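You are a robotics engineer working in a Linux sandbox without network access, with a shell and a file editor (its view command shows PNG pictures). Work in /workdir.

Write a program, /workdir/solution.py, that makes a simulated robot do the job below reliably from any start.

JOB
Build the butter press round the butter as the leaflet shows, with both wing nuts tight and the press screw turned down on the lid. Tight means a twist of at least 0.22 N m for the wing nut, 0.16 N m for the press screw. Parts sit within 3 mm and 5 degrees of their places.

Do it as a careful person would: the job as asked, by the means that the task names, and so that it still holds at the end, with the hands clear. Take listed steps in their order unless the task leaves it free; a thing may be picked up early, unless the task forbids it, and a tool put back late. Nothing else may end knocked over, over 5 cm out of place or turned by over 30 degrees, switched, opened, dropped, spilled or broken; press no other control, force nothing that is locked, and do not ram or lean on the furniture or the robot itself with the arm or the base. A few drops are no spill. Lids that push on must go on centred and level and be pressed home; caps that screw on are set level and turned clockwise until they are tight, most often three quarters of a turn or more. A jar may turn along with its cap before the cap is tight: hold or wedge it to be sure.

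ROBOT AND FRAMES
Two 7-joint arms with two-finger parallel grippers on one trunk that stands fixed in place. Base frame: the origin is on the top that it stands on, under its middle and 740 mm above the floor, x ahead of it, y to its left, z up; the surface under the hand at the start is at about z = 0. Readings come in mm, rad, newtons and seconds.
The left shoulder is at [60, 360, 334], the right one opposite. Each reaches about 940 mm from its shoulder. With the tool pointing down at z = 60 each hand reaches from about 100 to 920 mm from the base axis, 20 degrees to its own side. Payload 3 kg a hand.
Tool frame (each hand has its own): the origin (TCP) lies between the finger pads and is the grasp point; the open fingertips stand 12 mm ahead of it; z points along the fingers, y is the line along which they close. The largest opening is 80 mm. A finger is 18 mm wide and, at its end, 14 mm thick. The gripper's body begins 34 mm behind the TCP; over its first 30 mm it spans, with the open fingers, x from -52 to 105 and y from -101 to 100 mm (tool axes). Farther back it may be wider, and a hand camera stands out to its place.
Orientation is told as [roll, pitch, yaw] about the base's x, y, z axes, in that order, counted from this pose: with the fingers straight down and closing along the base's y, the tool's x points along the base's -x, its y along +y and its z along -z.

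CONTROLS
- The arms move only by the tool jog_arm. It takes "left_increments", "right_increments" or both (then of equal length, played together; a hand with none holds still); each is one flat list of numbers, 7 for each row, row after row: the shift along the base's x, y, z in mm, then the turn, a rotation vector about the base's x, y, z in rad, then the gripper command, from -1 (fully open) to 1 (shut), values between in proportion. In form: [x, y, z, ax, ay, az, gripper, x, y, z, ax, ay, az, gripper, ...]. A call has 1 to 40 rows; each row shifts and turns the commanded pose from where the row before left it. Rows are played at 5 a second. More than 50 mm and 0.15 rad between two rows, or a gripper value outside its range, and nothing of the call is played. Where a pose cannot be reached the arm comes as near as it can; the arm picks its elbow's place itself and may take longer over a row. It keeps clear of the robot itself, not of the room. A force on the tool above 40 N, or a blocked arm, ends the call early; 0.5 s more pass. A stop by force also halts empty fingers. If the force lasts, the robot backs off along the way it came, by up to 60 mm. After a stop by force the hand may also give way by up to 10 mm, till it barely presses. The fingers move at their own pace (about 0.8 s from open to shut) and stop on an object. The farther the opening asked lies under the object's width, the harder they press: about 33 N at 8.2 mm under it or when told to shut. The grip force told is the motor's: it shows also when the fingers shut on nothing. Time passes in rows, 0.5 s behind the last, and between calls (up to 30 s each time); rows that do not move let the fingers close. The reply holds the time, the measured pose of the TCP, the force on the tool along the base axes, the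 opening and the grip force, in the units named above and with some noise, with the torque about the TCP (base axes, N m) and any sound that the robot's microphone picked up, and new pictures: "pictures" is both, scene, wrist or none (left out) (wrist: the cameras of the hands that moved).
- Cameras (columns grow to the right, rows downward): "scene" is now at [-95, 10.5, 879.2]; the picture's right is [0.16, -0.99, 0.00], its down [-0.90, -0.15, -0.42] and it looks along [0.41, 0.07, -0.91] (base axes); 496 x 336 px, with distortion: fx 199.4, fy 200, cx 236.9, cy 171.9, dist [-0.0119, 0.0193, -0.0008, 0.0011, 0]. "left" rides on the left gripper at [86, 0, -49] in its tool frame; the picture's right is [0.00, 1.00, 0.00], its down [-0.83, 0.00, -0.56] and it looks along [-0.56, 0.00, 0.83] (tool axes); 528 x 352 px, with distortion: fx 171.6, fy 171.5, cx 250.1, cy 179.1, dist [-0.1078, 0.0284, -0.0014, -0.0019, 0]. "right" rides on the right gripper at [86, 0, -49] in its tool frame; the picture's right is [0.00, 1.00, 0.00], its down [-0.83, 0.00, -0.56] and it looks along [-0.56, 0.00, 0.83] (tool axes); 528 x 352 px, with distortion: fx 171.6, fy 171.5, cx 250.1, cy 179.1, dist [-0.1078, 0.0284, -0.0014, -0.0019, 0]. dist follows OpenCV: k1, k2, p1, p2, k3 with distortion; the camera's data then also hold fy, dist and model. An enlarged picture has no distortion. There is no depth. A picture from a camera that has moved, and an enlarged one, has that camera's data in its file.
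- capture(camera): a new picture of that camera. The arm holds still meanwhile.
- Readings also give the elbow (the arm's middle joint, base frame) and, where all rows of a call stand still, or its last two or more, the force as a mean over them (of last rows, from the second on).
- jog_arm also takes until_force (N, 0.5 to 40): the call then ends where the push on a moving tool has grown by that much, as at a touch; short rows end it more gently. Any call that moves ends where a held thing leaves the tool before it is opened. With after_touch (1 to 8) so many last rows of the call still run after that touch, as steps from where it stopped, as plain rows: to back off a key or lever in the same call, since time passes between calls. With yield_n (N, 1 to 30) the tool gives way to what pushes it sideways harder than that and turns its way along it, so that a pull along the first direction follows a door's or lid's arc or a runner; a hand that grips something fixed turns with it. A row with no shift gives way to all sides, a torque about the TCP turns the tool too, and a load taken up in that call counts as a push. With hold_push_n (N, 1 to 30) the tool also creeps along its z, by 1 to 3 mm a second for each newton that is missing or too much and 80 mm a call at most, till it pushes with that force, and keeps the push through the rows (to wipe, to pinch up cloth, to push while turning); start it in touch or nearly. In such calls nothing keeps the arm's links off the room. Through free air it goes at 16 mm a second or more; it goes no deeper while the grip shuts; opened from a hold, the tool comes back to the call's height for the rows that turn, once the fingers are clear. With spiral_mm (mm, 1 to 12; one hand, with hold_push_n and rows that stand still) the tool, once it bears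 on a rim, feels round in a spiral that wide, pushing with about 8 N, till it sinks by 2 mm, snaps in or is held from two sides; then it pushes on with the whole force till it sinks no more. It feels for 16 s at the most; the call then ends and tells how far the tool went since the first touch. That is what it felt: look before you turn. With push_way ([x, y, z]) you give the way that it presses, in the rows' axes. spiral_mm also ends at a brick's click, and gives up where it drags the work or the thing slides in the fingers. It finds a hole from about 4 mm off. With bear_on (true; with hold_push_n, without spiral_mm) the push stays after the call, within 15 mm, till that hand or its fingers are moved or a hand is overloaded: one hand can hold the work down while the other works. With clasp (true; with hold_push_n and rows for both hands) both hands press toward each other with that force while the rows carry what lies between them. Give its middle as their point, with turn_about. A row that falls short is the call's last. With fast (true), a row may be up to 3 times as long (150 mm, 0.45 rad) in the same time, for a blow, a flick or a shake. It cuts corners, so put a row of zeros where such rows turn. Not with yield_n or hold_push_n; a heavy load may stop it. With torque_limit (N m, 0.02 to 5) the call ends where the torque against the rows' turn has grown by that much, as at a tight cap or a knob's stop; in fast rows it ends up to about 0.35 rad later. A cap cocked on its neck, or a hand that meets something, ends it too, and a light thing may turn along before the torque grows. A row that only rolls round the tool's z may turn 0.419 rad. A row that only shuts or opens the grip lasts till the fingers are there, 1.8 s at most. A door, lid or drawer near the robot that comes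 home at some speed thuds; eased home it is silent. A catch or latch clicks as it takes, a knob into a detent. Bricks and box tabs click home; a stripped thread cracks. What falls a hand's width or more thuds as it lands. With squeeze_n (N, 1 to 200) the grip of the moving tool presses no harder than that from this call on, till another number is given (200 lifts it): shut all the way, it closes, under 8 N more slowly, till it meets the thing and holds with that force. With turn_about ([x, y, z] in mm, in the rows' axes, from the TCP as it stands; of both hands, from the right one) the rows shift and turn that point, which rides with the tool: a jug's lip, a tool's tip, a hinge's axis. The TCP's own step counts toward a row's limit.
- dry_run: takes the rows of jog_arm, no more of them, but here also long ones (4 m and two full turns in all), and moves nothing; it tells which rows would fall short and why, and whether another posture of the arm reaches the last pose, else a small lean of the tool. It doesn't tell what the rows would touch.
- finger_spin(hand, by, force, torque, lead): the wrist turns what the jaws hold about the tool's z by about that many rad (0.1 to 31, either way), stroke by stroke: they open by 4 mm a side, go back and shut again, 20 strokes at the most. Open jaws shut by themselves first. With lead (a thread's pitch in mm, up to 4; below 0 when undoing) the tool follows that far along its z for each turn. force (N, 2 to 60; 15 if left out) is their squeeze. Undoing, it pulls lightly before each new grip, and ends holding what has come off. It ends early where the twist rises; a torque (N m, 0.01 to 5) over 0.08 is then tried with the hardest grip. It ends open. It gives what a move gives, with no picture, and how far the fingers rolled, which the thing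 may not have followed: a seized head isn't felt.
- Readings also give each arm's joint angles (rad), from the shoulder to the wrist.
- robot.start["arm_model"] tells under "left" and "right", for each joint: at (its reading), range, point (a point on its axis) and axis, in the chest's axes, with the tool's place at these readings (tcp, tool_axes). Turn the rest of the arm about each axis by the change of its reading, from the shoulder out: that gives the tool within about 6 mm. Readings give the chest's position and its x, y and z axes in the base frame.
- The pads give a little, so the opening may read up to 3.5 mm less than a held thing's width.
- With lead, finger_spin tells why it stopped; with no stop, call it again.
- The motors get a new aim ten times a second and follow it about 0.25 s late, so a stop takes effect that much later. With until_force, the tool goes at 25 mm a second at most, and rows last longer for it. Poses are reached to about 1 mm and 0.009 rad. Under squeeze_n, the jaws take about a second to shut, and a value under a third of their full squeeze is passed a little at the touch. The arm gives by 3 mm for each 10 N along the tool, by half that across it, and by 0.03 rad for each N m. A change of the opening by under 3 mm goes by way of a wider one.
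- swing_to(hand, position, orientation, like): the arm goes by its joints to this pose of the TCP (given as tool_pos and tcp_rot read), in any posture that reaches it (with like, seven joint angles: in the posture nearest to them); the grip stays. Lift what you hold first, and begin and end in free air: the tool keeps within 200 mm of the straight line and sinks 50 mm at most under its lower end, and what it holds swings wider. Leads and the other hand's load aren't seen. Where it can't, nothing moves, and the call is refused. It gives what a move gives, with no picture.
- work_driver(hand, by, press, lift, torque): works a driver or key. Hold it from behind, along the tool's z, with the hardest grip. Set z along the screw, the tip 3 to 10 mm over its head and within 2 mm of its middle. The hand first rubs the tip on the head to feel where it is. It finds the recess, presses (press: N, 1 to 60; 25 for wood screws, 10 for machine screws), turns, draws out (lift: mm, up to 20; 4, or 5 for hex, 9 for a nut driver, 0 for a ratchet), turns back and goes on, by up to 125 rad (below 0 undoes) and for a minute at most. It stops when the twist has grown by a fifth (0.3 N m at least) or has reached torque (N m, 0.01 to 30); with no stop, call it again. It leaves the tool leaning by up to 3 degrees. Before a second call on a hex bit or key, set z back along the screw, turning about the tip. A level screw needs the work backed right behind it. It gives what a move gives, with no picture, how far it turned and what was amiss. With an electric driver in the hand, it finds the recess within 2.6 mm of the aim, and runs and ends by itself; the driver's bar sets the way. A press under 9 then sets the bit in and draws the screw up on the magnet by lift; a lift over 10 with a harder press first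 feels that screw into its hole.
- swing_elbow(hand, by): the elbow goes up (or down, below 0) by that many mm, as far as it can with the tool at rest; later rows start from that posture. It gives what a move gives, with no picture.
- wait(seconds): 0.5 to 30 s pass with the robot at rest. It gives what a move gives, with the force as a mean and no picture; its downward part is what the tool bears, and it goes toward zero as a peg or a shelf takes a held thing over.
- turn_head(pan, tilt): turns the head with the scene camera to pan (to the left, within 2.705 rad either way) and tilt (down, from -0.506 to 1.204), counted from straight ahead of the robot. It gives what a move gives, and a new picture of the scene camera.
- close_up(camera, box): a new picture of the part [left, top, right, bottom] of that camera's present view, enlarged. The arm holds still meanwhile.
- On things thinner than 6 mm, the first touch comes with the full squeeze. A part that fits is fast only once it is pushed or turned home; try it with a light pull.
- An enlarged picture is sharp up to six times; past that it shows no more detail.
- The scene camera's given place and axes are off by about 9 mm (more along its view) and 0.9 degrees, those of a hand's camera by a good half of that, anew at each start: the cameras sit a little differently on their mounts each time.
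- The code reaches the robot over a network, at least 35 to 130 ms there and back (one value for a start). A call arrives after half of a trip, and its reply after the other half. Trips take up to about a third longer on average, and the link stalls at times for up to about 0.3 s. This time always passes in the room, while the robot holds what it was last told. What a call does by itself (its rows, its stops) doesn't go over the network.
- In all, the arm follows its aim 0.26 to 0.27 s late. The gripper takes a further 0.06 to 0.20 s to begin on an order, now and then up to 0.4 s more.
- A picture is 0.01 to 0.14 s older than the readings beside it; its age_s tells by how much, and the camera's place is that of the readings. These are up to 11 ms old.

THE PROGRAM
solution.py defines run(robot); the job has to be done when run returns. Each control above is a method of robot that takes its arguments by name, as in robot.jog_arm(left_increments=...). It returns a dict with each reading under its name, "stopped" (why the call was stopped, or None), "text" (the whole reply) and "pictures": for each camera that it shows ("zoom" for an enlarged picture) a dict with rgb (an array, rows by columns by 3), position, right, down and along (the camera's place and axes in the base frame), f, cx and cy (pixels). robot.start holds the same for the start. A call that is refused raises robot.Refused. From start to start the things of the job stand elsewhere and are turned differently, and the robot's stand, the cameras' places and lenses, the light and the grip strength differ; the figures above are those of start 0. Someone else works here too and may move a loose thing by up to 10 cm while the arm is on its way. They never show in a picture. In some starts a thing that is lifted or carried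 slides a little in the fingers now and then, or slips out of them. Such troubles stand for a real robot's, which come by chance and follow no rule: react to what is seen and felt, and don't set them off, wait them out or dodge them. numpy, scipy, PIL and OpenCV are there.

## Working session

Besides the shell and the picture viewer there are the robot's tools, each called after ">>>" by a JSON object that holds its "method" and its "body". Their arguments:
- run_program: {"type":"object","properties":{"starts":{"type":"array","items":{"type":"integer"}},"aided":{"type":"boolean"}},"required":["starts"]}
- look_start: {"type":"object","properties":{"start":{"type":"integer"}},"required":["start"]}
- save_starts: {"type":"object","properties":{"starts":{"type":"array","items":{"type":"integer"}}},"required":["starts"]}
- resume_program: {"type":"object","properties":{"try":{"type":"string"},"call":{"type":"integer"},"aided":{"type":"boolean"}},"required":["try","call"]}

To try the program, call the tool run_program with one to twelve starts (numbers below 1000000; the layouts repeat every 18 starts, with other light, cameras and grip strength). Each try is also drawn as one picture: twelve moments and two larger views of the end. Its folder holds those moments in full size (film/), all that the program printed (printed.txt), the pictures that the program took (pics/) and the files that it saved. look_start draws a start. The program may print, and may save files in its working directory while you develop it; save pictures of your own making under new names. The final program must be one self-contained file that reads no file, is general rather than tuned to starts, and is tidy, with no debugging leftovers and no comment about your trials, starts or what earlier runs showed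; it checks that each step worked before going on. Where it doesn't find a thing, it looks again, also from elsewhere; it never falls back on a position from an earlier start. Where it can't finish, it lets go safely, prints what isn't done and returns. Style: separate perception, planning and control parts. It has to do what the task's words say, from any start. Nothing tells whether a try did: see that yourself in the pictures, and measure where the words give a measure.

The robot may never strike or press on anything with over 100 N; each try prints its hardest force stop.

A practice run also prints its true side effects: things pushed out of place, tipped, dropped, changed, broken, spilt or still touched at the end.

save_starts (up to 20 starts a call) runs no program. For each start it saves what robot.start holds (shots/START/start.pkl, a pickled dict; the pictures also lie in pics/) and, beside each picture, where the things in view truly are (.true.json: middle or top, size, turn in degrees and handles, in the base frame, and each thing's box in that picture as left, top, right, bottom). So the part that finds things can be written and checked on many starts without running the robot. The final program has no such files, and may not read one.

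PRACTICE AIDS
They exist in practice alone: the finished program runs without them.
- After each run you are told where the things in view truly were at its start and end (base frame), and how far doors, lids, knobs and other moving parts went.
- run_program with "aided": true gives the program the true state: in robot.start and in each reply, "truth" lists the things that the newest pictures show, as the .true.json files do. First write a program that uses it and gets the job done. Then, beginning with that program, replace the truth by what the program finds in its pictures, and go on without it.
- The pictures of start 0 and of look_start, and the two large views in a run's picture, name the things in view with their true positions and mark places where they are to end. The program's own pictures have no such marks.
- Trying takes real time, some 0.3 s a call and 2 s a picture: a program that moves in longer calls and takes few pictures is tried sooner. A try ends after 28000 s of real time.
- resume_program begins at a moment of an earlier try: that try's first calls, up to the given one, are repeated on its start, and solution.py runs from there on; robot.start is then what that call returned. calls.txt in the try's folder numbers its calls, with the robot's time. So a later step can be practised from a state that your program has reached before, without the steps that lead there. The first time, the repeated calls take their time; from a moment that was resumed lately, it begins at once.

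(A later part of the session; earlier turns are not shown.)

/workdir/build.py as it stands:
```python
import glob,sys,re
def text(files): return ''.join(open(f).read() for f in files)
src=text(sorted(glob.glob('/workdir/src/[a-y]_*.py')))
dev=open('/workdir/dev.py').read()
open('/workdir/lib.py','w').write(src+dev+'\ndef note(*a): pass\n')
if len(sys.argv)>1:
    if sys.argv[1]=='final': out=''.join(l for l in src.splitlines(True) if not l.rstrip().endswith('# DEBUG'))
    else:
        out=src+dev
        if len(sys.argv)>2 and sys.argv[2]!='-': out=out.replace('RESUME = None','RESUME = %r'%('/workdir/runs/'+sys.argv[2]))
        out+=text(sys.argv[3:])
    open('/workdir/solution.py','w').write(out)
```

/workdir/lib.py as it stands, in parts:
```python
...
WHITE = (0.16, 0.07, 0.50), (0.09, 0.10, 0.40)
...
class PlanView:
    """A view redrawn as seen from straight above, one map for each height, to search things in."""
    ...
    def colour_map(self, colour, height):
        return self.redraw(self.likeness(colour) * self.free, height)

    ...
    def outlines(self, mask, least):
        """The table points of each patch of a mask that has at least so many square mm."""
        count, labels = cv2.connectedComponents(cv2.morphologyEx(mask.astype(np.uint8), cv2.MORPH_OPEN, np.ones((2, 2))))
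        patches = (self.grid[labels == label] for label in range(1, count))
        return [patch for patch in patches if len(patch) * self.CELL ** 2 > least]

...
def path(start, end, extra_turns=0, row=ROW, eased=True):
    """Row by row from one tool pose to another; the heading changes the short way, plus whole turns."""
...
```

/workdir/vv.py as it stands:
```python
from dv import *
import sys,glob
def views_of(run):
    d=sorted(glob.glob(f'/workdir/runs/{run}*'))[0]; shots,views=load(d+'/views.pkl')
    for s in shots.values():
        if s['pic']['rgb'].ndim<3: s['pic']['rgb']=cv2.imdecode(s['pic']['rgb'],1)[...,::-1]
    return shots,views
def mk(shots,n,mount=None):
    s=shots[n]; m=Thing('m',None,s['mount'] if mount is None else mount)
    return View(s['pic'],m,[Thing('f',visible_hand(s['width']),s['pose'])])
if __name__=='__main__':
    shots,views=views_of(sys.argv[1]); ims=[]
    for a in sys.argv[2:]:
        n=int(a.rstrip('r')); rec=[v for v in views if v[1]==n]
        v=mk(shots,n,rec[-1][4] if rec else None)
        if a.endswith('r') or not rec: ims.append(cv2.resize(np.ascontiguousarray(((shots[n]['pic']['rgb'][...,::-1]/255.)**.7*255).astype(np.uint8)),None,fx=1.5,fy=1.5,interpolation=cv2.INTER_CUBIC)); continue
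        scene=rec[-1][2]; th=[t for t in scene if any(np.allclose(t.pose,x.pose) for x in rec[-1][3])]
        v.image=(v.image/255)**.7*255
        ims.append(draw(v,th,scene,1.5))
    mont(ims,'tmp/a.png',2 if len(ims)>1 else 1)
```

```bash
cd /workdir && cat src/d_planning.py
```

```text
# ======================================================================================
# Planning
# ======================================================================================

READY_HEIGHT = 330.0    # an empty hand swings from place to place at this height
LOOK_HEIGHT = 70.0      # the hand looks at a part from this far above its grasp
HOVER_HEIGHT = 9.0      # and at the seat with the part this far above all that it could touch
RELEASE_GAP = 7.0       # how much wider than a part the fingers open to let it go
TURNING_OPENING = 56.0  # they open this far to pass round a wing nut or the knob
EASY, FAIR, DESPERATE = 6, 12, 25       # costs of plans
ROW = 40.0, 0.13        # the longest shift and turn of one row
WORK_AREA = (100, 565), (-420, 540)     # where parts may be set down
MOULD = Shape().solid(span(80), span(50), (TOP, RIM + 20))
TRUNK = Thing("trunk", Shape().cylinder(0, 0, 40, (0, 900))
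              .cylinder(60, 360, 52, (0, 420)).cylinder(60, -360, 52, (0, 420)))
WALL = Thing("wall", Shape().solid((700, 900), span(1500), (0, 900)))       # behind the leaflets
TABLE = Thing("table", Shape().solid(span(2000), span(2000), (-100, 0)))
ARM_FEET = Thing("feet", Shape().solid((-100, 140), (260, 460), (0, 60)).solid((-100, 140), (-460, -260), (0, 60)))


def raised(pose, height):
    return shift(z=height) @ pose


@dataclass(eq=False)
class Grip:
    """A way to hold a part, or to set the fingertips on top of it in order to drag it along."""
    width: float            # its thickness between the pads
    depth: float            # how far it must rise from where it stands, and the fingers over it
    grasps: list            # tool poses in its frame, each with a cost
    gap: float = 16         # how much wider than the part the fingers open to take it
    drags: bool = False
    slants: bool = False    # whether the fingers come and go along their own length instead of plumb

    @property
    def opening(self):
        return min(self.width + self.gap, 80)

    @property
    def narrowest(self):
        """The least opening that the fingers read while they hold the part."""
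        return max(self.width - 5, self.width / 3)

    def best_grasps(self):
        cheapest = min(cost for cost, _ in self.grasps)
        return [grasp for cost, grasp in self.grasps if cost < cheapest + 0.01][:4]

    def backed(self, pose):
        """Where the fingers are clear of a part that they take or leave in this pose."""
        return pose @ shift(z=-self.depth) if self.slants else raised(pose, self.depth)


def from_above(floor, headings, offsets=(0,), tilts=(0,), cost=0):
    """Grasps on an upright part, with the fingertips down to floor; upright and central ones cost least.

    At a heading of zero the fingers close along the part's y.
    """
    return [(cost + abs(offset - 8 * tilt) / 12 + 3 * abs(tilt),
             turn(z=yaw) @ shift(offset, 0, floor + 12 * np.cos(tilt) + 9.5 * abs(np.sin(tilt))) @ turn(y=tilt) @ DOWN)
            for yaw, offset, tilt in itertools.product(headings, offsets, tilts)]


@dataclass(eq=False)
class Step:
    """One step of the leaflet: where its parts go on the board, and how they are handled."""
    name: str
    seats: list
    entry: float            # how far over its seat the part comes clear
    grip: Grip
    aside: tuple = None     # the grips for moving it to a handier spot first
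    rests: tuple = ()       # such spots on the press, each with a cost, if the table will not do
    squeeze: float = 200
    push: float = 12
    edge_on: bool = False   # whether the hand's own camera sees too little of the held part to measure a slide
    lead_in: float = None   # how far over its seat it meets what guides it, if that is less than entry
    thread: float = 0       # how far over its seat a threaded part comes to rest when it is set on
    pitch: float = 0
    torque: float = 0       # what it is tightened to

    def __post_init__(self):
        self.lead_in = self.lead_in or self.entry
        self.aside = (self.grip,) if self.aside is None else self.aside


ALONG, ACROSS, AROUND = (0, np.pi), span(np.pi / 2), tuple(np.arange(12) * np.pi / 6)
ASKEW = tuple(yaw + off for off in (0, -0.45, 0.45) for yaw in ALONG)
TILTS = 0, 0.15, 0.3, 0.45, 0.6, 0.75, 0.85
BAR_GRIP = Grip(34, 18, from_above(8.5, ALONG, range(-75, 76, 15), (0, 0.25, 0.5)), gap=9)
STRAIGHTENING_GRIP = Grip(14, 18, from_above(64.5, ALONG, (-25, 0, 25), TILTS[:4]), gap=30, drags=True)
STEPS = {step.name: step for step in [
    Step("plate", [shift(z=TOP - 6)], 6, Grip(53, 15, from_above(8.5, ALONG, (-20, -10, 0, 10, 20), TILTS[:5])), push=8,
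         aside=(Grip(14, 10, from_above(18, AROUND, (0, -14), (0, -0.15, -0.3)), gap=0, drags=True),
                Grip(53, 18, from_above(4, ALONG, (-20, 0, 20), TILTS[:4])))),
    Step("butter", [shift(z=TOP + 12)], 2, Grip(48, 30, from_above(14, ALONG, (-20, -10, 0, 10), TILTS[:5])),
         aside=(Grip(48, 30, from_above(14, ALONG, (-10, 0, 10, 16, 22, 30), TILTS)),), squeeze=14, push=3,
         rests=[(abs(wrap(2 * yaw)) / 2 + abs(x) / 25, shift(x, 0, TOP + 12) @ turn(z=yaw))
                for x in (-25, 0, 25) for yaw in AROUND]),
    Step("side", [shift(0, -34.5, TOP - 10), shift(0, 34.5, TOP - 10) @ turn(z=np.pi)], 64,
         Grip(14, 18, from_above(64.5, ALONG, (0,), TILTS[:4])), edge_on=True, lead_in=10),
    Step("end", [shift(x, 0, TOP) for x in span(56.5)], 64,
         Grip(13, 22, from_above(54.5, ACROSS, (0, 5, 10, 15, 20), TILTS[2:5])), edge_on=True),
    Step("clamp", [shift(x, 0, RIM - 29) for x in span(70.5)], 29,
         Grip(13, 12, from_above(29.8, ACROSS, (15, 20, 25, 30, 35), TILTS[:5])), edge_on=True,
         aside=(Grip(13, 14, from_above(28, ACROSS, (-20, 0, 20, 40), TILTS[:6])),)),
    Step("lid", [shift(z=RIM - 12)], 14, Grip(24, 22, from_above(16, AROUND, (0,), TILTS[:4])), push=6,
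         aside=(Grip(24, 22, from_above(16, AROUND, (0,), TILTS[:6])),)),
    Step("crossbar", [shift(z=SHOULDER)], 32, BAR_GRIP, edge_on=True,
         aside=(Grip(24, 10, from_above(20, ACROSS, (0,), (0, -0.1)), gap=10, drags=True), BAR_GRIP)),
    Step("nut", [shift(x, 0, SHOULDER + 20) for x in span(POST)], 12, Grip(17, 25, from_above(1.5, ALONG)),
         aside=(Grip(17, 25, from_above(1.5, ASKEW, (0,), TILTS)),
                Grip(41, 22, from_above(4, ACROSS, (0,), TILTS) + from_above(9, ACROSS, (8,), (1.0,), cost=6)),
                Grip(4, 22, from_above(9, ASKEW, (21,), (0.85, 1.0), cost=6), gap=20)),
         rests=[(0, shift(x, 0, SHOULDER + 20) @ turn(z=yaw)) for x in span(52) for yaw in AROUND],
         push=4, thread=7.5, pitch=1.25, torque=0.32),
    Step("screw", [shift(z=RIM + 22)], 36, Grip(40.5, 22, from_above(53, AROUND[::3])), aside=(),
         push=4, thread=17, pitch=4, torque=0.26),
]}

# Where a part that lies anyhow can be pinched: boxes in its frame, and the axes along which the fingers close on them.
HOLDS = {
    "plate": [(span(49), span(26.5), (6, 18), "yz"), (span(35), span(17), (0, 18), "z")],
    "butter": [(span(42), span(24), (4, 36), "y"), (span(42), span(20), (0, 40), "z")],
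    "side": [(span(78), span(7), (0, 74), "yz")],
    "end": [(span(6.5), span(32), (0, 64), "xyz")],
    "clamp": [(span(6.5), span(49), (28.5, 36), "xz")],
    "lid": [(span(49), span(26.5), (0, 14), "yz")],
    "crossbar": [(span(125), span(17), (0, 20), "yz")],
    "nut": [(span(20.5), span(2), (10, 20), "x"), (span(4), span(8.5), (0, 13), "y")],
    "screw": [(span(20.25), span(5), (54, 68), "x"), (span(5), span(20.25), (54, 68), "y")],
}


def camera_over(target, distance, yaw, pitch, camera):
    """The tool pose from which a hand's camera, whose pose in the tool is given, looks at a point."""
    pose = turn(z=yaw) @ turn(y=pitch) @ DOWN
    return shift(*(target - apply(pose @ camera, [0, 0, distance]))) @ pose


def hand_heading(tool):
    return float(np.arctan2(-tool[0, 1], tool[1, 1]))


def path(start, end, extra_turns=0, row=ROW, eased=True):
    """Row by row from one tool pose to another; the heading changes the short way, plus whole turns."""
    spin = wrap(hand_heading(end) - hand_heading(start)) + 2 * np.pi * extra_turns
    tip = rotation_vector(inverse(turn(z=spin) @ start) @ end)
    way = end[:3, 3] - start[:3, 3]
    length = max(norm(way) / row[0], (np.hypot(spin, norm(tip)) + abs(tip[2])) / row[1], 1e-3)
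    shares = np.linspace(0, 1, int(np.ceil(length * (1.57 if eased else 1))) + 1)[1:]
    poses = []
    for share in (1 - np.cos(np.pi * shares)) / 2 if eased else shares:
        poses.append(turn(z=share * spin) @ start @ turn(*share * tip))
        poses[-1][:3, 3] = start[:3, 3] + share * way
    return poses


def stroke(start, axis, angle, drop=0.0, row=0.13):
    """Row by row a turn about an upright axis through a point, sinking evenly by drop."""
    shares = np.linspace(0, 1, int(np.ceil(abs(angle) / row)) + 1)[1:]
    return [raised(turn_about(axis, share * angle) @ start, -share * drop) for share in shares]


class Obstacles:
    """Things as oriented boxes, to measure how far something keeps from them."""

    def __init__(self, things):
        self.kit = [thing for thing in things if thing is not TRUNK]
        boxes = [thing.shape.hull_boxes() for thing in things]
        self.centres = np.vstack([apply(thing.pose, box.mean(1)) for thing, box in zip(things, boxes)])
        self.halves = np.vstack([(box[:, 1] - box[:, 0]) / 2 for box in boxes])
        self.axes = np.vstack([[thing.pose[:3, :3].T] * len(box) for thing, box in zip(things, boxes)])
        self.extents = (self.halves[:, None] @ np.abs(self.axes))[:, 0]

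    def clearance(self, shape, pose, enough=30.0):
        """A lower bound on the gap, by separating axes, up to what is enough; below zero they overlap."""
        boxes, own = shape.hull_boxes(), pose[:3, :3].T
        middles, halves = apply(pose, boxes.sum(1) / 2), (boxes[:, 1] - boxes[:, 0]) / 2
        apart = np.abs(middles - self.centres[:, None]) - halves @ np.abs(own) - self.extents[:, None]
        near = (apart < enough).all(2).any(1)
        if not near.any():
            return enough
        axes = self.axes[near]
        crossed = cross(own[None, :, None], axes[:, None]).reshape(-1, 9, 3)
        ways = unit(np.concatenate([np.broadcast_to(own, axes.shape), axes, crossed], axis=1))
        apart = np.abs(ways @ middles.T - ways @ self.centres[near, :, None]) - np.abs(ways @ own.T) @ halves.T
        apart -= np.abs(ways @ axes.transpose(0, 2, 1)) @ self.halves[near, :, None]
        return min(float(np.where(np.abs(ways).sum(2, keepdims=True) > 0.5, apart, -np.inf).max(1).min()), enough)


def is_clear(poses, loads, obstacles, gap=14):
    """loads are the shapes that move with the tool, each with its pose in the tool's frame."""
    return all(obstacles.clearance(shape, pose @ place, gap + 1) > gap for pose in poses for shape, place in loads)


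@dataclass
class Route:
    """Tool poses row by row, the joint angles at their end, and the least room that the joints had."""
    poses: list
    joints: np.ndarray
    room: float = np.inf


class Arm:
    """The kinematics of one arm."""

    ROOM = 0.1          # how far, in rad, moves should keep from the joints' ends
    STRETCHED = 0.55    # joint 4 when the arm is as good as straight
    WRIST = 210, 88     # from the TCP back to the last link, and from there across to the wrist
    FOLDED = 240        # the wrist keeps this far from the shoulder where it has the choice

    def __init__(self, model, chest):
        self.zero, self.limits = np.array(model["at"]), np.array(model["range"], float)
        self.limits[3, 0] = self.STRETCHED
        self.points, self.axes = np.array(model["point"]) + chest, unit(np.array(model["axis"]))
        self.tool = shift(*np.add(model["tcp"], chest))
        self.tool[:3, :3] = Rotation.from_matrix(np.transpose(model["tool_axes"])).as_matrix()
        self.neighbour = self.points[0] * [1, -1, 1]        # the other shoulder
        self.descents = {}

    def chain(self, joints):
        """The tool's pose, and a point and the direction of each joint's axis."""
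        links = np.tile(np.eye(4), (7, 1, 1))
        links[:, :3, :3] = Rotation.from_rotvec(self.axes * (joints - self.zero)[:, None]).as_matrix()
        links[:, :3, 3] = self.points - np.einsum("kij,kj->ki", links[:, :3, :3], self.points)
        links = np.array(list(itertools.accumulate(links, np.matmul)))
        points = np.einsum("kij,kj->ki", links[:, :3, :3], self.points) + links[:, :3, 3]
        return links[-1] @ self.tool, points, np.einsum("kij,kj->ki", links[:, :3, :3], self.axes)

    def forward(self, joints):
        """The tool's pose, and its Jacobian."""
        pose, points, axes = self.chain(joints)
        return pose, np.hstack([cross(axes, pose[:3, 3] - points), axes]).T

    def forearm(self, joints):
        """The pose at the wrist whose y is the axis of joint 6 and whose z points along the forearm."""
        _, points, axes = self.chain(joints)
        pose, along = shift(*points[5]), axes[4] * np.sign(axes[4] @ (points[5] - points[3]))
        pose[:3, :3] = np.transpose([np.cross(axes[5], along), axes[5], along])
        return pose

    def follow(self, route, poses):
        """The route carried on through these poses with the least joint motion; joints rest at their ends."""
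        joints, room, weights = route.joints, route.room, np.array([1, 1, 1, 300, 300, 300])
        for target in poses + poses[-1:]:
            pose, jacobian = self.forward(joints)
            jacobian, error = jacobian * weights[:, None], difference(pose, target) * weights
            step, free = np.zeros(7), np.ones(7, bool)
            for _ in range(2):
                part = jacobian * free
                wish = joints + step + part.T @ np.linalg.solve(part @ part.T + 25 * np.eye(6), error - jacobian @ step)
                step, free = wish.clip(*self.limits.T) - joints, wish == wish.clip(*self.limits.T)
                if free.all():
                    break
            joints = joints + step
            room = min(room, (np.abs(self.limits.T - joints).min(0) * [1, 1, 1, 2, 1, 1, 0.6]).min())
            if norm(error - jacobian @ step) > 3 or np.abs(step).max() > 0.6:
                return Route(route.poses + poses, joints, -1)
        return Route(route.poses + poses, joints, room)

    def posture(self, pose):
        """A route that consists of this pose alone, reached with the elbow straight up."""
        way = pose[:3, 3] - self.points[0]
        joints = np.array([self.axes[0, 2] * np.arctan2(way[1], way[0]), 0, 0, 1.9, 0, 1.2, 0])
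        spin = np.sign(self.axes[6, 2]) * (hand_heading(pose) - hand_heading(self.forward(joints)[0]))
        joints[6] = self.limits[6].mean() + wrap(spin - self.limits[6].mean())
        route = self.follow(Route([], joints), path(self.forward(joints)[0], pose, row=(70, 0.3), eased=False))
        return Route([pose], route.joints, route.room)
< truncated lines 271-441 >
...ll())
    else:
        arrival = arm.descent(place, raised(place, plan.hover))
        if arrival.room >= 0 and grip.slants:
            arrival = arm.through(arrival, [grip.backed(place)])
        elif arrival.room >= 0 and plan.step and plan.step.thread:
            arrival = arm.follow(arrival, stroke(place, plan.goal[:3, 3], -np.pi - 0.3, row=0.4))
        if arrival.room < 0 or not is_clear([grip.backed(place)], plan.loads[:1], obstacles, gap=2):
            return None
        lifted = arm.through(route, [raised(pick, grip.depth)])
        across = arm.transit(lifted, raised(place, plan.hover), plan.loads, obstacles)
        plan.crossing = across and across.poses[len(lifted.poses) - 1:]
        whole = across and arm.through(across, [place])
    if not whole or whole.room < 0:
        return None
    forearms = [arm.forearm(route.joints), arm.forearm(whole.joints)]
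    return whole if is_clear(forearms, [(FOREARM, shift())], Obstacles(obstacles.kit), gap=4) else None


def pinching_grips(part):
    """Grips on a part that lies anyhow, from above and aslant; those near its middle cost least."""
    itself = Obstacles([part])
    for *extent, axes in HOLDS[part.name]:
        for axis in map("xyz".index, axes):
            width, closing, grasps = np.ptp(extent[axis]), part.pose[:3, axis], []
            steps = [np.linspace(low + 6, high - 6, int((high - low) / 22) + 2) if k != axis and high - low > 20
                     else [(low + high) / 2] for k, (low, high) in enumerate(extent)]
            if abs(closing[2]) > 0.8:
                continue
            for y, spot in itertools.product((closing, -closing), apply(part.pose, list(itertools.product(*steps)))):
                plumb, z = shift(*spot), unit(y[2] * y - UP)
                plumb[:3, :3] = np.transpose([np.cross(y, z), y, z])
                for tilt, back in itertools.product((-0.8, -0.4, 0, 0.4, 0.8), (0, 5, 9)):
                    tool = shift(*-back * z) @ plumb @ turn(y=tilt)
                    if itself.clearance(hand_shape(width + 8), tool) > 3.5:
                        cost = norm(spot - part.centre()) / 30 + back / 6 + abs(tilt)
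                        grasps.append((cost, inverse(part.pose) @ tool))
            yield Grip(width, 35, grasps, gap=14, slants=True)


def turns_needed(name, up):
    """How often a part must be taken and turned, if this direction of it points up, before it stands."""
    across = any(abs(up["xy".index(axis)]) < 0.3 for *_, axes in HOLDS[name] for axis in axes if axis != "z")
    return 0 if up[2] > 0.99 else 1 if up[2] > -0.5 and across else 2


class Planner:
    """Finds ways to get on with one step of the leaflet; the best come first."""

    TESTS = 250     # a search gives up after so many routes that did not work

    def __init__(self, step, seats, hands, scene):
        self.step, self.hands, self.scene, press = step, hands, scene, scene[0]
        period = np.pi / 4 if step.thread else KINDS[step.name].period
        self.seats = [(0, press.pose @ seat @ turn(z=yaw)) for seat in seats for yaw in np.arange(0, 6.2, period)]
        self.rests = [(cost, press.pose @ rest) for cost, rest in step.rests]

    def within(self, scene):
        planner = copy.copy(self)
        planner.scene = scene
        return planner

    def others(self, part):
        return [thing for thing in self.scene if thing is not part]

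    def seat_of(self, part):
        """The seat that the part fills, or None. A threaded part need only be set on its thread."""
        for _, seat in self.seats:
            if self.step.thread:
                offset = (part.pose - seat)[:3, 3]
                if is_upright(part.pose) and norm(offset[:2]) < 7 and -5 < offset[2] < self.step.thread + 3:
                    return shift(*seat[:3, 3]) @ turn(z=heading(part.pose))
            elif max(map(norm, apply(part.pose, part.shape.corners()) - apply(seat, part.shape.corners()))) < 2.2:
                return seat
        return None

    def moves(self, grip, part, goals, dearest, step=None):
        """Ways to bring a part to one of the goals, which come with costs.

        The costly tests are put off till a plan is the cheapest one left.
        """
        def rate_goal(plan):
            return crowding(plan.goal @ plan.grasp, grip.width + RELEASE_GAP, obstacles)

        def rate_route(plan):
            plan.route = plan_route(plan, obstacles)
            failures.append(not plan.route)
            if not plan.route:
                return np.inf
            return 4 * max(1 - plan.route.room / Arm.ROOM, 0) + max(len(plan.route.poses) - 70, 0) / 40

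        queue, failures, obstacles = [], [], Obstacles(self.others(part) + [TABLE] * grip.slants)
        itself = Obstacles([part])
        for hand, (cost, grasp) in itertools.product(self.hands, grip.grasps):
            pick = part.pose @ grasp
            if hand.arm.leeway(pick, grip.backed(pick)) > 0 and itself.clearance(HAND_BODY, pick) > 4.5:
                cost += hand.arm.reluctance(pick) + crowding(pick, grip.opening, obstacles)
                for extra, goal in goals if cost < dearest else []:
                    total = cost + extra + abs(wrap(hand_heading(goal @ grasp) - hand_heading(pick))) / 6
                    plan = Plan(total, hand, part, grip, grasp, goal, step)
                    queue.append((total, len(queue), plan, [rate_route, rate_goal]))
        heapq.heapify(queue)
        while queue and queue[0][0] < dearest and sum(failures) < self.TESTS:
            _, number, plan, tests = heapq.heappop(queue)
            if tests:
                plan.cost += tests.pop()(plan)
                heapq.heappush(queue, (plan.cost, number, plan, tests))
            else:
                yield plan

    def fittings(self, parts, dearest):
        """Ways to bring one of the standing parts to a seat."""
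        seated = [(part, self.seat_of(part)) for part in parts if is_upright(part.pose)]
        return cheapest_first(self.moves(self.step.grip, part, self.seats if seat is None else [(0, seat)], dearest, self.step)
                              for part, seat in seated)

    def awkwardness(self, pose, obstacles):
        """A quick estimate of what it costs to take a part that stands in this pose with an upright hand."""
        grip, costs = self.step.grip, []
        for grasp in grip.best_grasps:
            tool = pose @ grasp
            cost = min(hand.arm.reluctance(tool) + (max(70 - hand.arm.leeway(tool, grip.backed(tool)), 0) / 20) ** 2
                       for hand in self.hands)
            costs.append(cost + crowding(tool, grip.opening + 2, obstacles) if cost < FAIR else np.inf)
        return min(costs)

    def handy_spots(self, part, dragged=False, dearest=FAIR):
        """Poses on the table, each with a cost, where a part stands free and is easy to take."""
        obstacles, spots = Obstacles(self.others(part)), []
        if dragged:
            yaws = (0, -0.15, 0.15) + (-0.4, 0.4) * (part.name == "plate")      # a long bar hardly turns along
            grid = itertools.product(*(np.arange(-99, 100, 9) + at for at in part.pose[:2, 3]), yaws)
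        else:
            grid = itertools.product(*(np.arange(*ends, 24) for ends in WORK_AREA), (0, -0.2, 0.2, -0.8, 0.8, -1.6, 1.6))
        for x, y, yaw in grid:
            pose = shift(x, y) @ turn(z=heading(part.pose) + yaw)
            distance = norm((pose - part.pose)[:2, 3])
            if distance < 420 and in_work_area(part.at(pose)):
                gap = obstacles.clearance(part.shape, pose)
                if gap > 3:
                    spots.append((self.awkwardness(pose, obstacles) + max(20 - gap, 0) / 8 + distance / 80, pose))
        return thinned([spot for spot in spots if spot[0] < dearest], 25, 60)

    def leading_on(self, plans, later=()):
        """Those of the plans after which the part can be taken on toward its seat, also with the later things about."""
        served = {}
        for plan in plans:
            if id(plan.goal) not in served:
                moved = plan.part.at(plan.goal)
                future = self.within(self.others(plan.part) + [moved, *later])
                onward = [future.turnings(moved, turns) for turns in range(turns_needed(moved.name, moved.pose[2, :3]))]
                served[id(plan.goal)] = next(itertools.chain(*onward or [future.fittings([moved], FAIR)]), None)
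            if served[id(plan.goal)]:
                yield plan
            elif plan.grip.slants and list(served.values()).count(None) > 12:
                return

    def detours(self, part, later=()):
        """Ways to move a standing part aside, to where it is easier to take."""
        if not is_upright(part.pose):
            return
        future, plans = self.within(self.scene + list(later)), []
        dearest = min(self.awkwardness(part.pose, Obstacles(future.others(part))) + 2, FAIR)
        for dragged, grips in itertools.groupby(self.step.aside, key=lambda grip: grip.drags):
            if not dragged or part.pose[2, 3] < 1:
                spots = self.rests or future.handy_spots(part, dragged, dearest)
                plans += [self.moves(grip, part, spots, DESPERATE) for grip in grips]
        yield from self.leading_on(cheapest_first(plans), later)

    def parkings(self, plan):
        """Ways to set a held part down on the table, where it can be taken anew."""
        part = plan.part.at(plan.hand.aim @ inverse(plan.grasp))
        planner = self.within(self.others(plan.part) + [part])
        planner.hands = [plan.hand]
        spots = planner.handy_spots(part) if self.step.aside and not self.rests else []
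        return planner.moves(replace(plan.grip, grasps=[(0, plan.grasp)], depth=1), part, spots, DESPERATE)

    def open_spots(self, part):
        """Points of the table, each with a cost, that are easy to reach and have much room round them."""
        obstacles, pole, spots = Obstacles(self.others(part)), Shape().solid(span(1), span(1), (0, 100)), []
        for x, y in itertools.product(*(np.arange(*ends, 20) for ends in WORK_AREA)):
            room = obstacles.clearance(pole, shift(x, y), 90)
            cost = (90 - room) / 20 + norm(part.centre()[:2] - [x, y]) / 200 + remoteness([x, y])
            spots += [(cost + EASY * bool(self.rests), shift(x, y))] * (room > 20)
        return thinned(spots, 70, 8)

    def stances(self, part, turns):
        """The ways to rest a part so that it needs so many more turns: what of it points up, goals, and the step if any."""
        if turns == 0 and part.name == "screw":
            yield UP, self.seats, self.step
            return
        obstacles, spots, slope = Obstacles(self.others(part)), self.open_spots(part), 0.31 * (part.name == "screw")
        for up in [UP, -UP] + [unit(np.array([x, y, slope])) for x, y in ((1, 0), (-1, 0), (0, 1), (0, -1))]:
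            if turns_needed(part.name, up) == turns:
                pose = righting(up) @ shift(*-part.shape.centre())
                pose = raised(pose, -part.at(pose).bottom())
                goals = [(cost, spot @ turn(z=yaw) @ pose) for cost, spot in spots for yaw in AROUND]
                yield up, [goal for goal in goals if obstacles.clearance(part.shape, goal[1]) > 8], None
        if turns == 0:
            yield UP, self.rests, None

    def turnings(self, part, turns):
        """Ways to pinch a part however it lies, and to set it down so that it needs so many more turns."""
        plans, grips, table = [], list(pinching_grips(part)), Obstacles([TABLE])
        for (up, goals, step), grip in itertools.product(self.stances(part, turns), grips):
            grasps = [(cost, grasp) for cost, grasp in grip.grasps if goals and abs(up @ grasp[:3, 1]) < 0.1
                      and up @ grasp[:3, 2] < 0.3 and crowding(goals[0][1] @ grasp, grip.opening, table) < FAIR]
            plans.append(self.moves(replace(grip, grasps=grasps), part, goals, DESPERATE, step))
        yield from cheapest_first(plans)

    def rescues(self, part):
        """Ways to get on with a part that has fallen over, or that stands where its usual grips fail."""
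        for turns in range(3):
            yield from self.leading_on(self.turnings(part, turns))

    def tugs(self, part):
        """Ways to set the fingertips on a part that no grip can take, and to drag it toward the open."""
        itself, obstacles, grasps, goals = Obstacles([part]), Obstacles(self.others(part)), [], []
        points, normals = part.shape.skin(200)
        tops = apply(part.pose, points[normals @ part.pose[2, :3] > 0.7])[:20]
        for top, (cost, tool) in itertools.product(tops, from_above(0, AROUND[::2], (0,), (0, -0.25, 0.3, 0.6))):
            tools = (shift(*top) @ raised(tool, height) for height in range(0, 10, 2))
            clear = (tool for tool in tools if itself.clearance(hand_shape(0), tool) > -1)
            grasps += [(cost + norm((top - part.centre())[:2]) / 20, inverse(part.pose) @ tool)
                       for tool in itertools.islice(clear, 1)]
        for way, length in itertools.product(np.arange(16) * np.pi / 8, (35, 60, 90)):
            goal = shift(length * np.cos(way), length * np.sin(way)) @ part.pose
            room = obstacles.clearance(part.shape, goal, 50)
            goals += [((50 - room) / 8 + remoteness(part.at(goal).centre()) + length / 90, goal)] * (room > 3)
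        yield from self.moves(Grip(0, 12, grasps, gap=0, drags=True), part, goals, 2 * DESPERATE)

    def searches(self, parts, patient):
        """The searches for the next move in the order of their merit; a stray part is dealt with first."""
        parts = [part for part in parts if is_stray(part)] or parts
        yield self.fittings(parts, FAIR)
        yield from (self.detours(part) for part in parts if patient)
        yield self.fittings(parts, DESPERATE)
        yield from map(self.rescues, parts)
        yield from map(self.tugs, parts)


def cheapest_first(searches):
    return heapq.merge(*searches, key=lambda plan: plan.cost)


def is_stray(part):
    """Whether a part has fallen over, or stands on something other than the table or its holder."""
    return not is_upright(part.pose) or float(part.pose[2, 3]) > part.kind.foot + 2


def remoteness(point):
    """What it costs that a point is far from where the hands work best."""
    return (norm([point[0] - 340, point[1] / 3]) / 120) ** 2


def in_work_area(thing):
    corners, (low, high) = apply(thing.pose, thing.shape.corners())[:, :2], np.array(WORK_AREA).T
    return (corners > low).all() and (corners < high).all()


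def thinned(spots, apart, count):
    """The cheapest of some poses with costs, leaving out those that are much like a cheaper one."""
    chosen = []
    for cost, pose in sorted(spots, key=lambda pair: pair[0]):
        if len(chosen) < count and all(norm((pose - other) @ [40, 0, 0, 1]) > apart for _, other in chosen):
            chosen.append((cost, pose))
    return chosen
```

```bash
cd /workdir && sed -n 271,443p src/d_planning.py
```

```text
    def fold(self, pose):
        """How far the wrist is from the shoulder."""
        way = apply(inverse(pose), self.points[0]) + [0, 0, self.WRIST[0]]
        return np.hypot(way[2], np.hypot(*way[:2]) - self.WRIST[1])

    def berth(self, pose):
        """How much nearer the hand may come to the other arm's column, which is wider at the top."""
        gap = np.linalg.norm(apply(pose, HAND_OUTLINE)[:, :2] - self.neighbour[:2], axis=1).min()
        return gap - np.interp(pose[2, 3], (40, 110, 210), (104, 128, 150))

    def outward(self, pose, least=FOLDED):
        """The pose moved, if need be, till the arm need not fold too much and keeps clear of the other."""
        for _ in range(8):
            lack, source = max((least - self.fold(pose), self.points[0]), (-self.berth(pose), self.neighbour),
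                               key=lambda pair: pair[0])
            if lack < 0.3:
                break
            pose = shift(*lack * unit((pose[:3, 3] - source) * [1, 1, 0])) @ pose
        return pose

    def leg(self, start, end, extra_turns=0):
        """A path that bends round the shoulder where the straight one would come too near it."""
        least, poses = min(self.FOLDED, self.fold(start), self.fold(end)), [start]
        for pose in path(start, end, extra_turns):
            bent = self.outward(pose, least)
            too_far = norm(bent[:3, 3] - poses[-1][:3, 3]) > ROW[0] + 5
            poses += path(poses[-1], bent, eased=False) if too_far else [bent]
        return poses[1:]

    def through(self, route, waypoints):
        """The route carried on through waypoints, turning whichever way round the wrist can."""
        for end in waypoints:
            start = route.poses[-1]
            if route.room < 0 or np.abs(start - end).max() < 1e-4:
                continue
            options = [self.follow(route, self.leg(start, end))]
            wrist = options[0].joints[6] - self.limits[6].mean()
            if abs(wrist) > np.ptp(self.limits[6]) / 2 - 3 * self.ROOM:
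                options.append(self.follow(route, self.leg(start, end, -np.sign(wrist * self.axes[6, 2]))))
            route = max(options, key=lambda option: option.room)
        return route

    def over(self, pose, height):
        return self.outward(raised(pose, height - pose[2, 3]))

    def ready(self, pose):
        """High above a pose, but well in front of the trunk and the shoulders."""
        return self.over(shift(max(380 - pose[0, 3], 0)) @ pose, READY_HEIGHT)

    def round_shoulder(self, start, end):
        """The stops that divide a wide swing round the shoulder into short ones."""
        shoulder = self.points[0] * [1, 1, 0]
        first, last = (np.arctan2(pose[1, 3] - shoulder[1], pose[0, 3] - shoulder[0]) for pose in (start, end))
        ways = np.linspace(first, last, int(abs(last - first) / 1.3) + 2)[1:-1]
        return [shift(*shoulder) @ turn(z=way) @ shift(480, 0, 420) @ DOWN for way in ways]

    def way_down(self, pose, backed):
        """Waypoints from the ready pose: above all things, where the hand looks, and straight from backed to the pose."""
        look = self.over(backed, max(pose[2, 3] + LOOK_HEIGHT, backed[2, 3]))
        return [self.over(backed, max(look[2, 3], 210)), look, backed, pose]

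    def leeway(self, pose, backed):
        """A quick test: by how much the pose is neither too near a shoulder nor too far from its own."""
        return min(735 - self.fold(pose), self.fold(backed) - 195, 1.5 * self.berth(backed))

    def can_pose(self, pose, obstacles):
        """Whether the hand can take a pose high up, with room to spare round it and its forearm."""
        route = self.posture(pose)
        return (self.leeway(pose, pose) > 0 and route.room > 0 and obstacles.clearance(HAND_BODY, pose) > 25
                and Obstacles(obstacles.kit).clearance(FOREARM, self.forearm(route.joints)) > 10)

    def descent(self, pose, backed):
        key = (np.round([pose, backed], 3) + 0).tobytes()
        if key not in self.descents:
            self.descents[key] = (self.through(self.posture(self.ready(pose)), self.way_down(pose, backed))
                                  if self.leeway(pose, backed) > 0 else Route([pose], self.zero, -1))
        return self.descents[key]

    def reluctance(self, pose):
        """A cost that leaves each side of the table to its own arm, and keeps the hand from the other's foot."""
        return -pose[1, 3] / self.points[0, 1] + (max(45 - self.berth(pose), 0) / 14) ** 2

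    def transit(self, route, end, loads, obstacles):
        """The route carried on to a pose: up, across at a clear height, and down; or None.

        loads are the hand and a part in it, which may graze its surroundings on the way up if it does so at first.
        """
        start = route.poses[-1]
        lowest, pocket = max(start[2, 3], end[2, 3]), min(obstacles.clearance(loads[1][0], start @ loads[1][1]) - 0.5, 1)
        for by_middle in False, True:
            levels = (level for level in np.arange(lowest, max(lowest, 340) + 1, 20)
                      if is_clear(self.crossing(start, end, level, by_middle, row=(50, 0.6)), loads, obstacles))
            for level in itertools.islice(levels, 3):
                over = self.crossing(start, end, level, by_middle, row=(np.inf, np.inf))
                climb = self.through(route, over[:1])
                across = self.through(climb, over[1:])
                whole = self.through(across, [end])
                stretches = ((whole.poses[len(route.poses):len(climb.poses)], loads[:1], 1),
                             (whole.poses[len(route.poses):len(climb.poses)], loads[1:], pocket),
                             (whole.poses[len(climb.poses):len(across.poses):2], loads, 10),
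                             (whole.poses[len(across.poses):], loads, 1))
                if whole.room >= 0 and all(is_clear(poses, moved, obstacles, gap) for poses, moved, gap in stretches):
                    return whole
        return None

    def crossing(self, start, end, level, by_middle, row):
        """Poses on a level way from above one pose to above another; the hand may turn over the table's middle."""
        over = [self.over(start, level), self.over(end, level)]
        if by_middle:
            over[1:1] = [shift(400, 0, level) @ shift(*-pose[:3, 3]) @ pose for pose in over]
        return over[:1] + [pose for a, b in zip(over, over[1:]) for pose in path(a, b, row=row, eased=False)]


@dataclass(eq=False)
class Plan:
    """Which hand takes which part how, and to which pose."""
    cost: float
    hand: "Hand"
    part: Thing
    grip: Grip
    grasp: np.ndarray       # the tool in the part's frame
    goal: np.ndarray        # the part in the base frame
    step: Step = None       # None if the part only goes aside
    route: Route = None     # from the ready pose to the goal
    crossing: list = None   # the stretch of it from above the part to above the goal
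    origin: np.ndarray = None   # once the fingers have come near: where the part stood
    held: np.ndarray = None     # while it is taken: the part in the tool's frame

    def __post_init__(self):
        self.pick = self.part.pose @ self.grasp

    @property
    def hover(self):
        """How far over its goal the part is brought."""
        return HOVER_HEIGHT + (self.step.entry if self.step else 0)

    @property
    def loads(self):
        return [(hand_shape(self.grip.width), shift()), (self.part.shape, inverse(self.grasp))]

    @property
    def holds(self):
        return self.held is not None and self.hand.width > self.grip.narrowest

    def is_like(self, other):
        """Whether both plans take a part with the arm in much the same posture."""
        gap = difference(self.pick, other.pick)
        return self.hand is other.hand and norm(gap[:3]) < 25 and norm(gap[3:]) < 0.07

    def pull(self):
        """Row by row the fingers drag the part to its goal."""
        return path(self.pick, self.goal @ self.grasp, row=(5, 0.04), eased=False)


def crowding(tool, opening, obstacles):
    """What it costs that the hand comes near other things in this pose."""
    body = obstacles.clearance(HAND_BODY, tool)
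    fingers = obstacles.clearance(finger_shape(opening), tool) if body > 2.5 else 0
    return np.inf if fingers < 0.3 else (max(13 - body, 0) / 4) ** 2 + max(2.5 - fingers, 0) ** 2 / 2


def plan_route(plan, obstacles):
    """The whole way of a plan from the ready pose to the part's goal, or None."""
    arm, grip, pick, place = plan.hand.arm, plan.grip, plan.pick, plan.goal @ plan.grasp
    route = arm.descent(pick, grip.backed(pick))
    if route.room < 0 or not is_clear(route.poses[::-2], [(hand_shape(grip.opening), shift())], obstacles, gap=-0.5):
        return None
    if grip.drags:
        gap = min(obstacles.clearance(plan.part.shape, plan.part.pose), 2) - 0.1
        whole = is_clear(plan.pull()[::-2], plan.loads, obstacles, gap) and arm.follow(route, plan.pull())
    else:
        arrival = arm.descent(place, raised(place, plan.hover))
```

```bash
cd /workdir && cat src/e_control.py; cat x13.py; ls runs | tail -30
```

```text
# ======================================================================================
# Control
# ======================================================================================

class Trouble(Exception):
    """A step did not go as planned; it may be tried again."""


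class Blocked(Trouble):
    """The arm did not get where it was sent."""


class Dropped(Trouble):
    """The held part left the fingers."""


class Hand:
    """One arm with its gripper and its camera.

    The robot takes steps, not poses, so aim keeps count of the pose that the hand was last sent to.
    A stop makes that count unsure; doubt is its variance, against that of the hand's arrivals.
    """

    def __init__(self, robot, side):
        self.robot, self.side, self.sign = robot, side, 1 if side == "left" else -1
        self.arm = Arm(robot.start["arm_model"][side], np.array(robot.start["chest position"]))
        self.read(robot.start)
        self.aim, self.doubt, self.opening = self.pose, 1.0, 80.0
        self.barred = []        # the poses near which a swing met something
        self.mount = Thing("camera mount", None)
        self.lens = robot.start["pictures"][side]
        self.camera = inverse(self.pose) @ View(self.lens, self.mount).stated
        self.front = shift(480, self.sign * 300, 400) @ DOWN
        self.rest = shift(-60, self.sign * 880, 420) @ turn(z=self.sign * 1.8) @ DOWN

    def read(self, reply):
        self.pose = shift(*reply[f"{self.side}_tool_pos"])
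        self.pose[:3, :3] = Rotation.from_euler("xyz", reply[f"{self.side}_tcp_rot"]).as_matrix() @ DOWN[:3, :3]
        self.joints = np.array(reply[f"{self.side}_joint angles"])
        self.width = reply[f"{self.side}_grip_width"]
        self.force = np.array(reply[f"{self.side}_force"])
        self.torque = np.array(reply[f"{self.side}_ft_torque"])

    def here(self):
        return Route([self.aim], self.joints)

    def increments(self, poses):
        rows = [[*difference(a, b), 1 - self.opening / 40] for a, b in zip([self.aim] + poses, poses)]
        return {f"{self.side}_increments": np.ravel(rows).tolist()}

    def can_follow(self, route):
        """Asks the robot whether it could go this way."""
        poses = route.poses[::-int(np.ceil(len(route.poses) / 40))][::-1]
        try:
            text = self.robot.dry_run(**self.increments(poses))["text"]
        except self.robot.Refused:
            return True     # too long to be asked in one piece; each move is still checked as it ends
        note('dry', text[:200] if "every row" not in text else 'ok')  # DEBUG
        return "every row is in reach" in text

    def lose_count(self):
        self.aim, self.doubt = self.pose, 6.0

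    def play(self, poses, **options):
        """Goes through the poses, one a row. Tells why the move was stopped, or None."""
        for first in range(0, len(poses), 40):
            batch = poses[first:first + 40]
            try:
                reply = self.robot.jog_arm(**self.increments(batch), **options)
            except self.robot.Refused as refusal:
                raise Trouble(f"a move was refused ({refusal})") from None
            self.read(reply)
            self.aim = batch[-1]
            self.reply = reply  # DEBUG
            if reply["stopped"]:
                "row's line" in reply["stopped"] or note('stop', reply["stopped"], self.pose[:3, 3], self.force, self.torque)  # DEBUG
                self.lose_count()
                if "left the tool" in reply["stopped"]:
                    raise Dropped("the part slipped out of the fingers")
                return reply["stopped"]
        return None

    def travel(self, poses):
        """A move through free air, which must arrive. Where it arrives sets the aim right."""
        for _ in range(2):
            end = poses[-1]
            if self.play(poses + [end]):
                raise Blocked("the hand met something on its way")
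            error, trust = difference(end, self.pose), self.doubt / (self.doubt + 1)
            if norm(error[:3]) > 3 or norm(error[3:]) > .02: note('off', error, self.doubt, self.joints)  # DEBUG
            if norm(error[:3]) > 12 or norm(error[3:]) > 0.1:
                self.lose_count()
                raise Blocked("the arm fell short")
            if norm(error[:3]) > 3.5 or norm(error[3:]) > 0.025:
                trust = 0.85
            self.aim, self.doubt = advance(end, trust * error), trust + 0.02
            if trust * norm(error[:3]) < 1:
                return
            poses = path(self.aim, end)

    def go(self, pose):
        self.travel(path(self.aim, pose))

    def go_by(self, *waypoints):
        """Goes through waypoints, bending round the shoulder and turning the way that the wrist can."""
        self.travel(self.arm.through(self.here(), waypoints).poses[1:] or [self.aim])

    def try_swing(self, pose):
        if any(norm(difference(pose, other) * [1, 1, 1, 100, 100, 100]) < 50 for other in self.barred):
            return False
        angles = Rotation.from_matrix((pose @ DOWN)[:3, :3]).as_euler("xyz")
        try:
            reply = self.robot.swing_to(hand=self.side, position=pose[:3, 3].tolist(), orientation=angles.tolist(),
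                                        like=self.arm.posture(pose).joints.tolist())
        except self.robot.Refused:
            note('refused', self.side, self.pose[:3, 3], pose[:3, 3])  # DEBUG
            return False
        self.read(reply)
        self.aim, self.doubt = pose, 0.2
        if np.abs(self.joints - self.arm.posture(pose).joints).max() > .3: note('swing', self.side, difference(self.pose, pose), self.joints - self.arm.posture(pose).joints)  # DEBUG
        if reply["stopped"]:
            note('swing stopped', reply["stopped"], self.pose[:3, 3], self.joints)  # DEBUG
            self.barred += [pose] * (norm((pose - self.pose)[:3, 3]) < 100)
            self.lose_count()
            raise Blocked("the hand met something on its way")
        return True

    def withdraw(self):
        """Takes the hand up to where it can swing; if the other arm is in the way, it first draws back from it."""
        for _ in range(4):
            try:
                return self.go_by(self.arm.over(self.aim, max(self.aim[2, 3], 210)), self.arm.ready(self.aim))
            except Blocked:
                self.play(path(self.aim, shift(*35 * unit((self.front - self.aim)[:2, 3])) @ self.aim))
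        raise Blocked("the arm is stuck")

    def swing(self, pose):
        """Takes the empty hand to a pose high up, with the arm in its usual posture; tells whether it could."""
        if self.pose[2, 3] < READY_HEIGHT - 10:
            self.withdraw()
        for stop in self.arm.round_shoulder(self.aim, pose):
            self.try_swing(stop)
        return self.try_swing(pose) or self.try_swing(self.front) and self.try_swing(pose)

    def retire(self):
        """Takes the hand out of the other one's way."""
        if norm(self.pose[:3, 3] - self.rest[:3, 3]) > 20:
            self.swing(self.rest)

    def touch(self, pose, force, row=4.0):
        """Goes slowly and straight toward a pose; tells whether it met something on the way."""
        start, way, doubt = self.aim, difference(self.aim, pose), self.doubt
        stopped = self.play(path(start, pose, row=(row, 0.05), eased=False), until_force=force)
        if stopped and "on the row's line" in stopped:
            on_line = advance(start, way * (difference(start, self.pose)[:3] @ way[:3]) / (way[:3] @ way[:3]))
            if norm(difference(on_line, self.pose)[:3]) < 2:
                self.aim, self.doubt = on_line, doubt + 1
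        return bool(stopped)

    def bear(self, poses, force):
        """Goes through the poses while the fingertips keep pressing on what is under them."""
        self.play([self.aim] * 3 + poses, hold_push_n=force, push_way=[0, 0, -1], until_force=3 * force)
        self.lose_count()

    def ease(self, pose):
        """Goes gently and straight to a pose."""
        self.travel(path(self.aim, pose, row=(8, 0.1)))

    def set_opening(self, opening, **options):
        self.opening = float(np.clip(opening, 0, 80))
        if self.play([self.aim], **options):
            self.play([self.aim], **options)

    def twist(self, axis, drop, torque, row):
        """Turns half a turn clockwise about an upright axis; tells whether it ended early, at this torque.

        Once the work resists, the hand goes on by small steps and measures at rest.
        """
        start = self.aim
        if not self.play(stroke(start, axis, -np.pi, drop, row), torque_limit=torque / 2):
            return False
        done = np.pi / 2 - wrap(hand_heading(self.aim) - hand_heading(start) + np.pi / 2)
        for _ in np.arange(done, np.pi + 0.25, 0.04):
            self.play(stroke(self.aim, axis, -0.04) * 3)
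            note('  creep', wrap(hand_heading(self.pose) - hand_heading(start)), self.torque, self.force, self.width)  # DEBUG
            if self.torque[2] > torque:
                return True
        return False

    def look(self, points):
        """An undistorted close-up that shows the points as large as can be."""
        local = apply(inverse(self.pose @ self.camera), points)
        rays = (local[:, :2] / local[:, 2:].clip(min=1)).clip(-1.6, 1.6)
        square = (rays ** 2).sum(1, keepdims=True).clip(max=2.5)
        k1, k2 = self.lens["dist"][:2]
        pixels = rays * (1 + k1 * square + k2 * square ** 2) * self.lens["f"] + [self.lens["cx"], self.lens["cy"]]
        whole = np.array(self.lens["rgb"].shape[1::-1], float)
        low, high = pixels.min(0).clip(0, whole), pixels.max(0).clip(0, whole)
        size = whole * np.clip(((high - low) / whole).max(), 1 / 6, 1)
        corner = ((low + high - size) / 2).clip(0, whole - size)
        reply = self.robot.close_up(camera=self.side, box=np.r_[corner, corner + size].round().astype(int).tolist())
        fingers = Thing("fingers", visible_hand(self.width), self.pose)
        return View(reply["pictures"]["zoom"], self.mount, [fingers])

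def _work(self):
    r, l = self.right, self.left
    for h in self.hands:
        h.go(h.front)
    l.retire()
    out = []
    for bearing in (-0.2, 0.4, 1.0):
        for phi in (-0.8, -0.4, 0, 0.4, 0.8):
            for tilt in (0.7, 0.85, 1.0, 1.15):
                best = None
                row = []
                for d in (150, 135, 120, 105, 90):
                    spot = np.array([60, -360]) + d * np.array([np.cos(bearing), np.sin(bearing)])
                    floor = max(1.5, 3 + 52 * np.sin(tilt) - 44 * np.cos(tilt) - 12 * np.cos(tilt) - 9.5 * np.sin(tilt))
                    pick = shift(*spot) @ from_above(floor, [bearing + phi], (0,), (tilt,))[0][1]
                    way = r.arm.way_down(pick, raised(pick, 25))
                    start = r.arm.ready(pick)
                    route = r.arm.through(r.arm.posture(start), way)
                    if d == 150 and not r.swing(start):
                        row.append('noswing'); break
                    poses = [start] + way
                    pp = [p for a, b in zip(poses, poses[1:]) for p in path(a, b, eased=False)]
                    text = r.robot.dry_run(**r.increments(pp))["text"]
                    ok = "every row is in reach" in text
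                    why = '' if ok else ('body' if 'body' in text else text[text.find('(') + 8:][:40]) + '+' * ('another posture' in text)
                    row.append(f"{d}:{'OK' if ok else why}/{route.room:.2f}")
                    if not ok: break
                note('probe', bearing, phi, tilt, ' '.join(row))
Job.work = _work
037_start140
038_start132
038_start135
038_start136
038_start140
039_start141
039_start143
039_start144
039_start146
039_start148
039_start150
039_start151
039_start153
039_start157
039_start159
039_start160
039_start161
041_start144
042_start144
042_start159
042_start163
042_start164
042_start165
042_start167
042_start170
042_start172
042_start173
042_start174
042_start176
042_start178
```

```bash
cd /workdir && python build.py >/dev/null; cat > m.py <<'E'
from vv import *
import glob,os
for d in sorted(glob.glob('runs/04[12]*')+glob.glob('runs/039*')):
    run=os.path.basename(d)
    try: shots,views=views_of(run)
    except Exception as e: print(run,'--'); continue
    ns=[n for n,s in shots.items() if s['pose'][2,3]>300 and abs(s['pose'][2,2]+0.83)<0.02][2:5]
    out=[]
    for n in ns:
        plan=PlanView(mk(shots,n))
        for patch in plan.outlines(plan.colour_map(WHITE,0)>0.25,2000):
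            ys,first=np.unique(patch[:,1],return_index=True); xs=patch[first,0]
            depth=len(patch)*4/ (np.ptp(ys)+2)
            if np.ptp(ys)>130 and xs.min()>300: out.append(f"{n}:x{xs.min():.0f} y{ys.mean():.0f} w{np.ptp(ys):.0f} d{depth:.0f}")
    print(run,' | '.join(out))
E
./py m.py
```

```text
039_start141 28:x544 y65 w354 d31 | 31:x422 y-515 w170 d120
039_start143 28:x544 y43 w370 d27 | 31:x422 y-509 w154 d104 | 31:x538 y69 w138 d24 | 37:x544 y142 w276 d24
039_start144 27:x520 y135 w482 d31 | 30:x422 y-516 w172 d117 | 30:x528 y15 w206 d25 | 36:x520 y171 w322 d34
039_start146 29:x546 y49 w366 d21 | 32:x426 y-508 w156 d106 | 38:x546 y146 w272 d23
039_start148 27:x546 y88 w404 d17 | 30:x422 y-513 w166 d122 | 30:x546 y-6 w264 d18 | 36:x540 y57 w134 d28
039_start150 30:x518 y44 w340 d36 | 33:x424 y-516 w172 d119 | 33:x522 y-40 w356 d29 | 39:x520 y96 w212 d33
039_start151 28:x544 y65 w358 d27 | 31:x420 y-518 w176 d133
039_start153 27:x546 y65 w346 d24 | 30:x422 y-513 w166 d111
039_start157 27:x544 y73 w438 d22 | 30:x422 y-513 w166 d121 | 30:x544 y-6 w264 d22 | 36:x544 y143 w274 d24
039_start159 28:x546 y77 w426 d20 | 31:x424 y-512 w164 d118 | 31:x546 y-9 w254 d21 | 37:x388 y382 w192 d17 | 37:x454 y385 w194 d15 | 37:x546 y142 w276 d23
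039_start160 27:x524 y137 w486 d29 | 30:x422 y-517 w170 d116 | 30:x526 y17 w202 d26 | 36:x522 y162 w344 d37
039_start161 28:x546 y76 w372 d24 | 31:x424 y-515 w170 d119 | 37:x546 y139 w282 d24
041_start144 
042_start144 27:x520 y135 w482 d32 | 30:x422 y-516 w172 d119 | 30:x528 y15 w206 d25 | 36:x520 y170 w320 d34
042_start159 28:x546 y79 w430 d20 | 31:x424 y-511 w162 d119 | 31:x546 y-10 w256 d21 | 37:x388 y383 w194 d16 | 37:x454 y386 w192 d14 | 37:x544 y140 w280 d24
042_start163 29:x546 y73 w426 d20 | 32:x422 y-510 w160 d118 | 32:x546 y-9 w254 d19 | 38:x544 y146 w272 d21
042_start164 27:x544 y72 w428 d23 | 30:x422 y-518 w176 d121 | 30:x546 y-5 w266 d20 | 36:x544 y140 w280 d24
042_start165 27:x532 y50 w344 d31 | 30:x424 y-515 w170 d116 | 30:x530 y65 w146 d35
042_start167 29:x540 y67 w450 d26 | 32:x422 y-512 w160 d118 | 32:x542 y-9 w266 d23 | 38:x540 y72 w148 d26
042_start170 28:x546 y41 w354 d25 | 31:x424 y-512 w168 d113 | 31:x536 y58 w140 d23
042_start172 27:x544 y72 w432 d23 | 30:x424 y-512 w164 d122 | 30:x544 y-4 w264 d20 | 36:x546 y141 w278 d24
042_start173 28:x546 y36 w360 d23 | 31:x422 y-508 w156 d115 | 31:x534 y62 w152 d24 | 37:x544 y139 w282 d21
042_start174 27:x546 y75 w362 d25 | 30:x422 y-516 w172 d124 | 36:x544 y140 w280 d26
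042_start176 27:x516 y76 w472 d27 | 30:x424 y-512 w164 d125 | 30:x524 y-7 w266 d28 | 36:x518 y140 w272 d32
042_start178 28:x522 y141 w486 d28 | 31:x424 y-511 w162 d111 | 31:x524 y22 w204 d28 | 37:x522 y172 w332 d30
```

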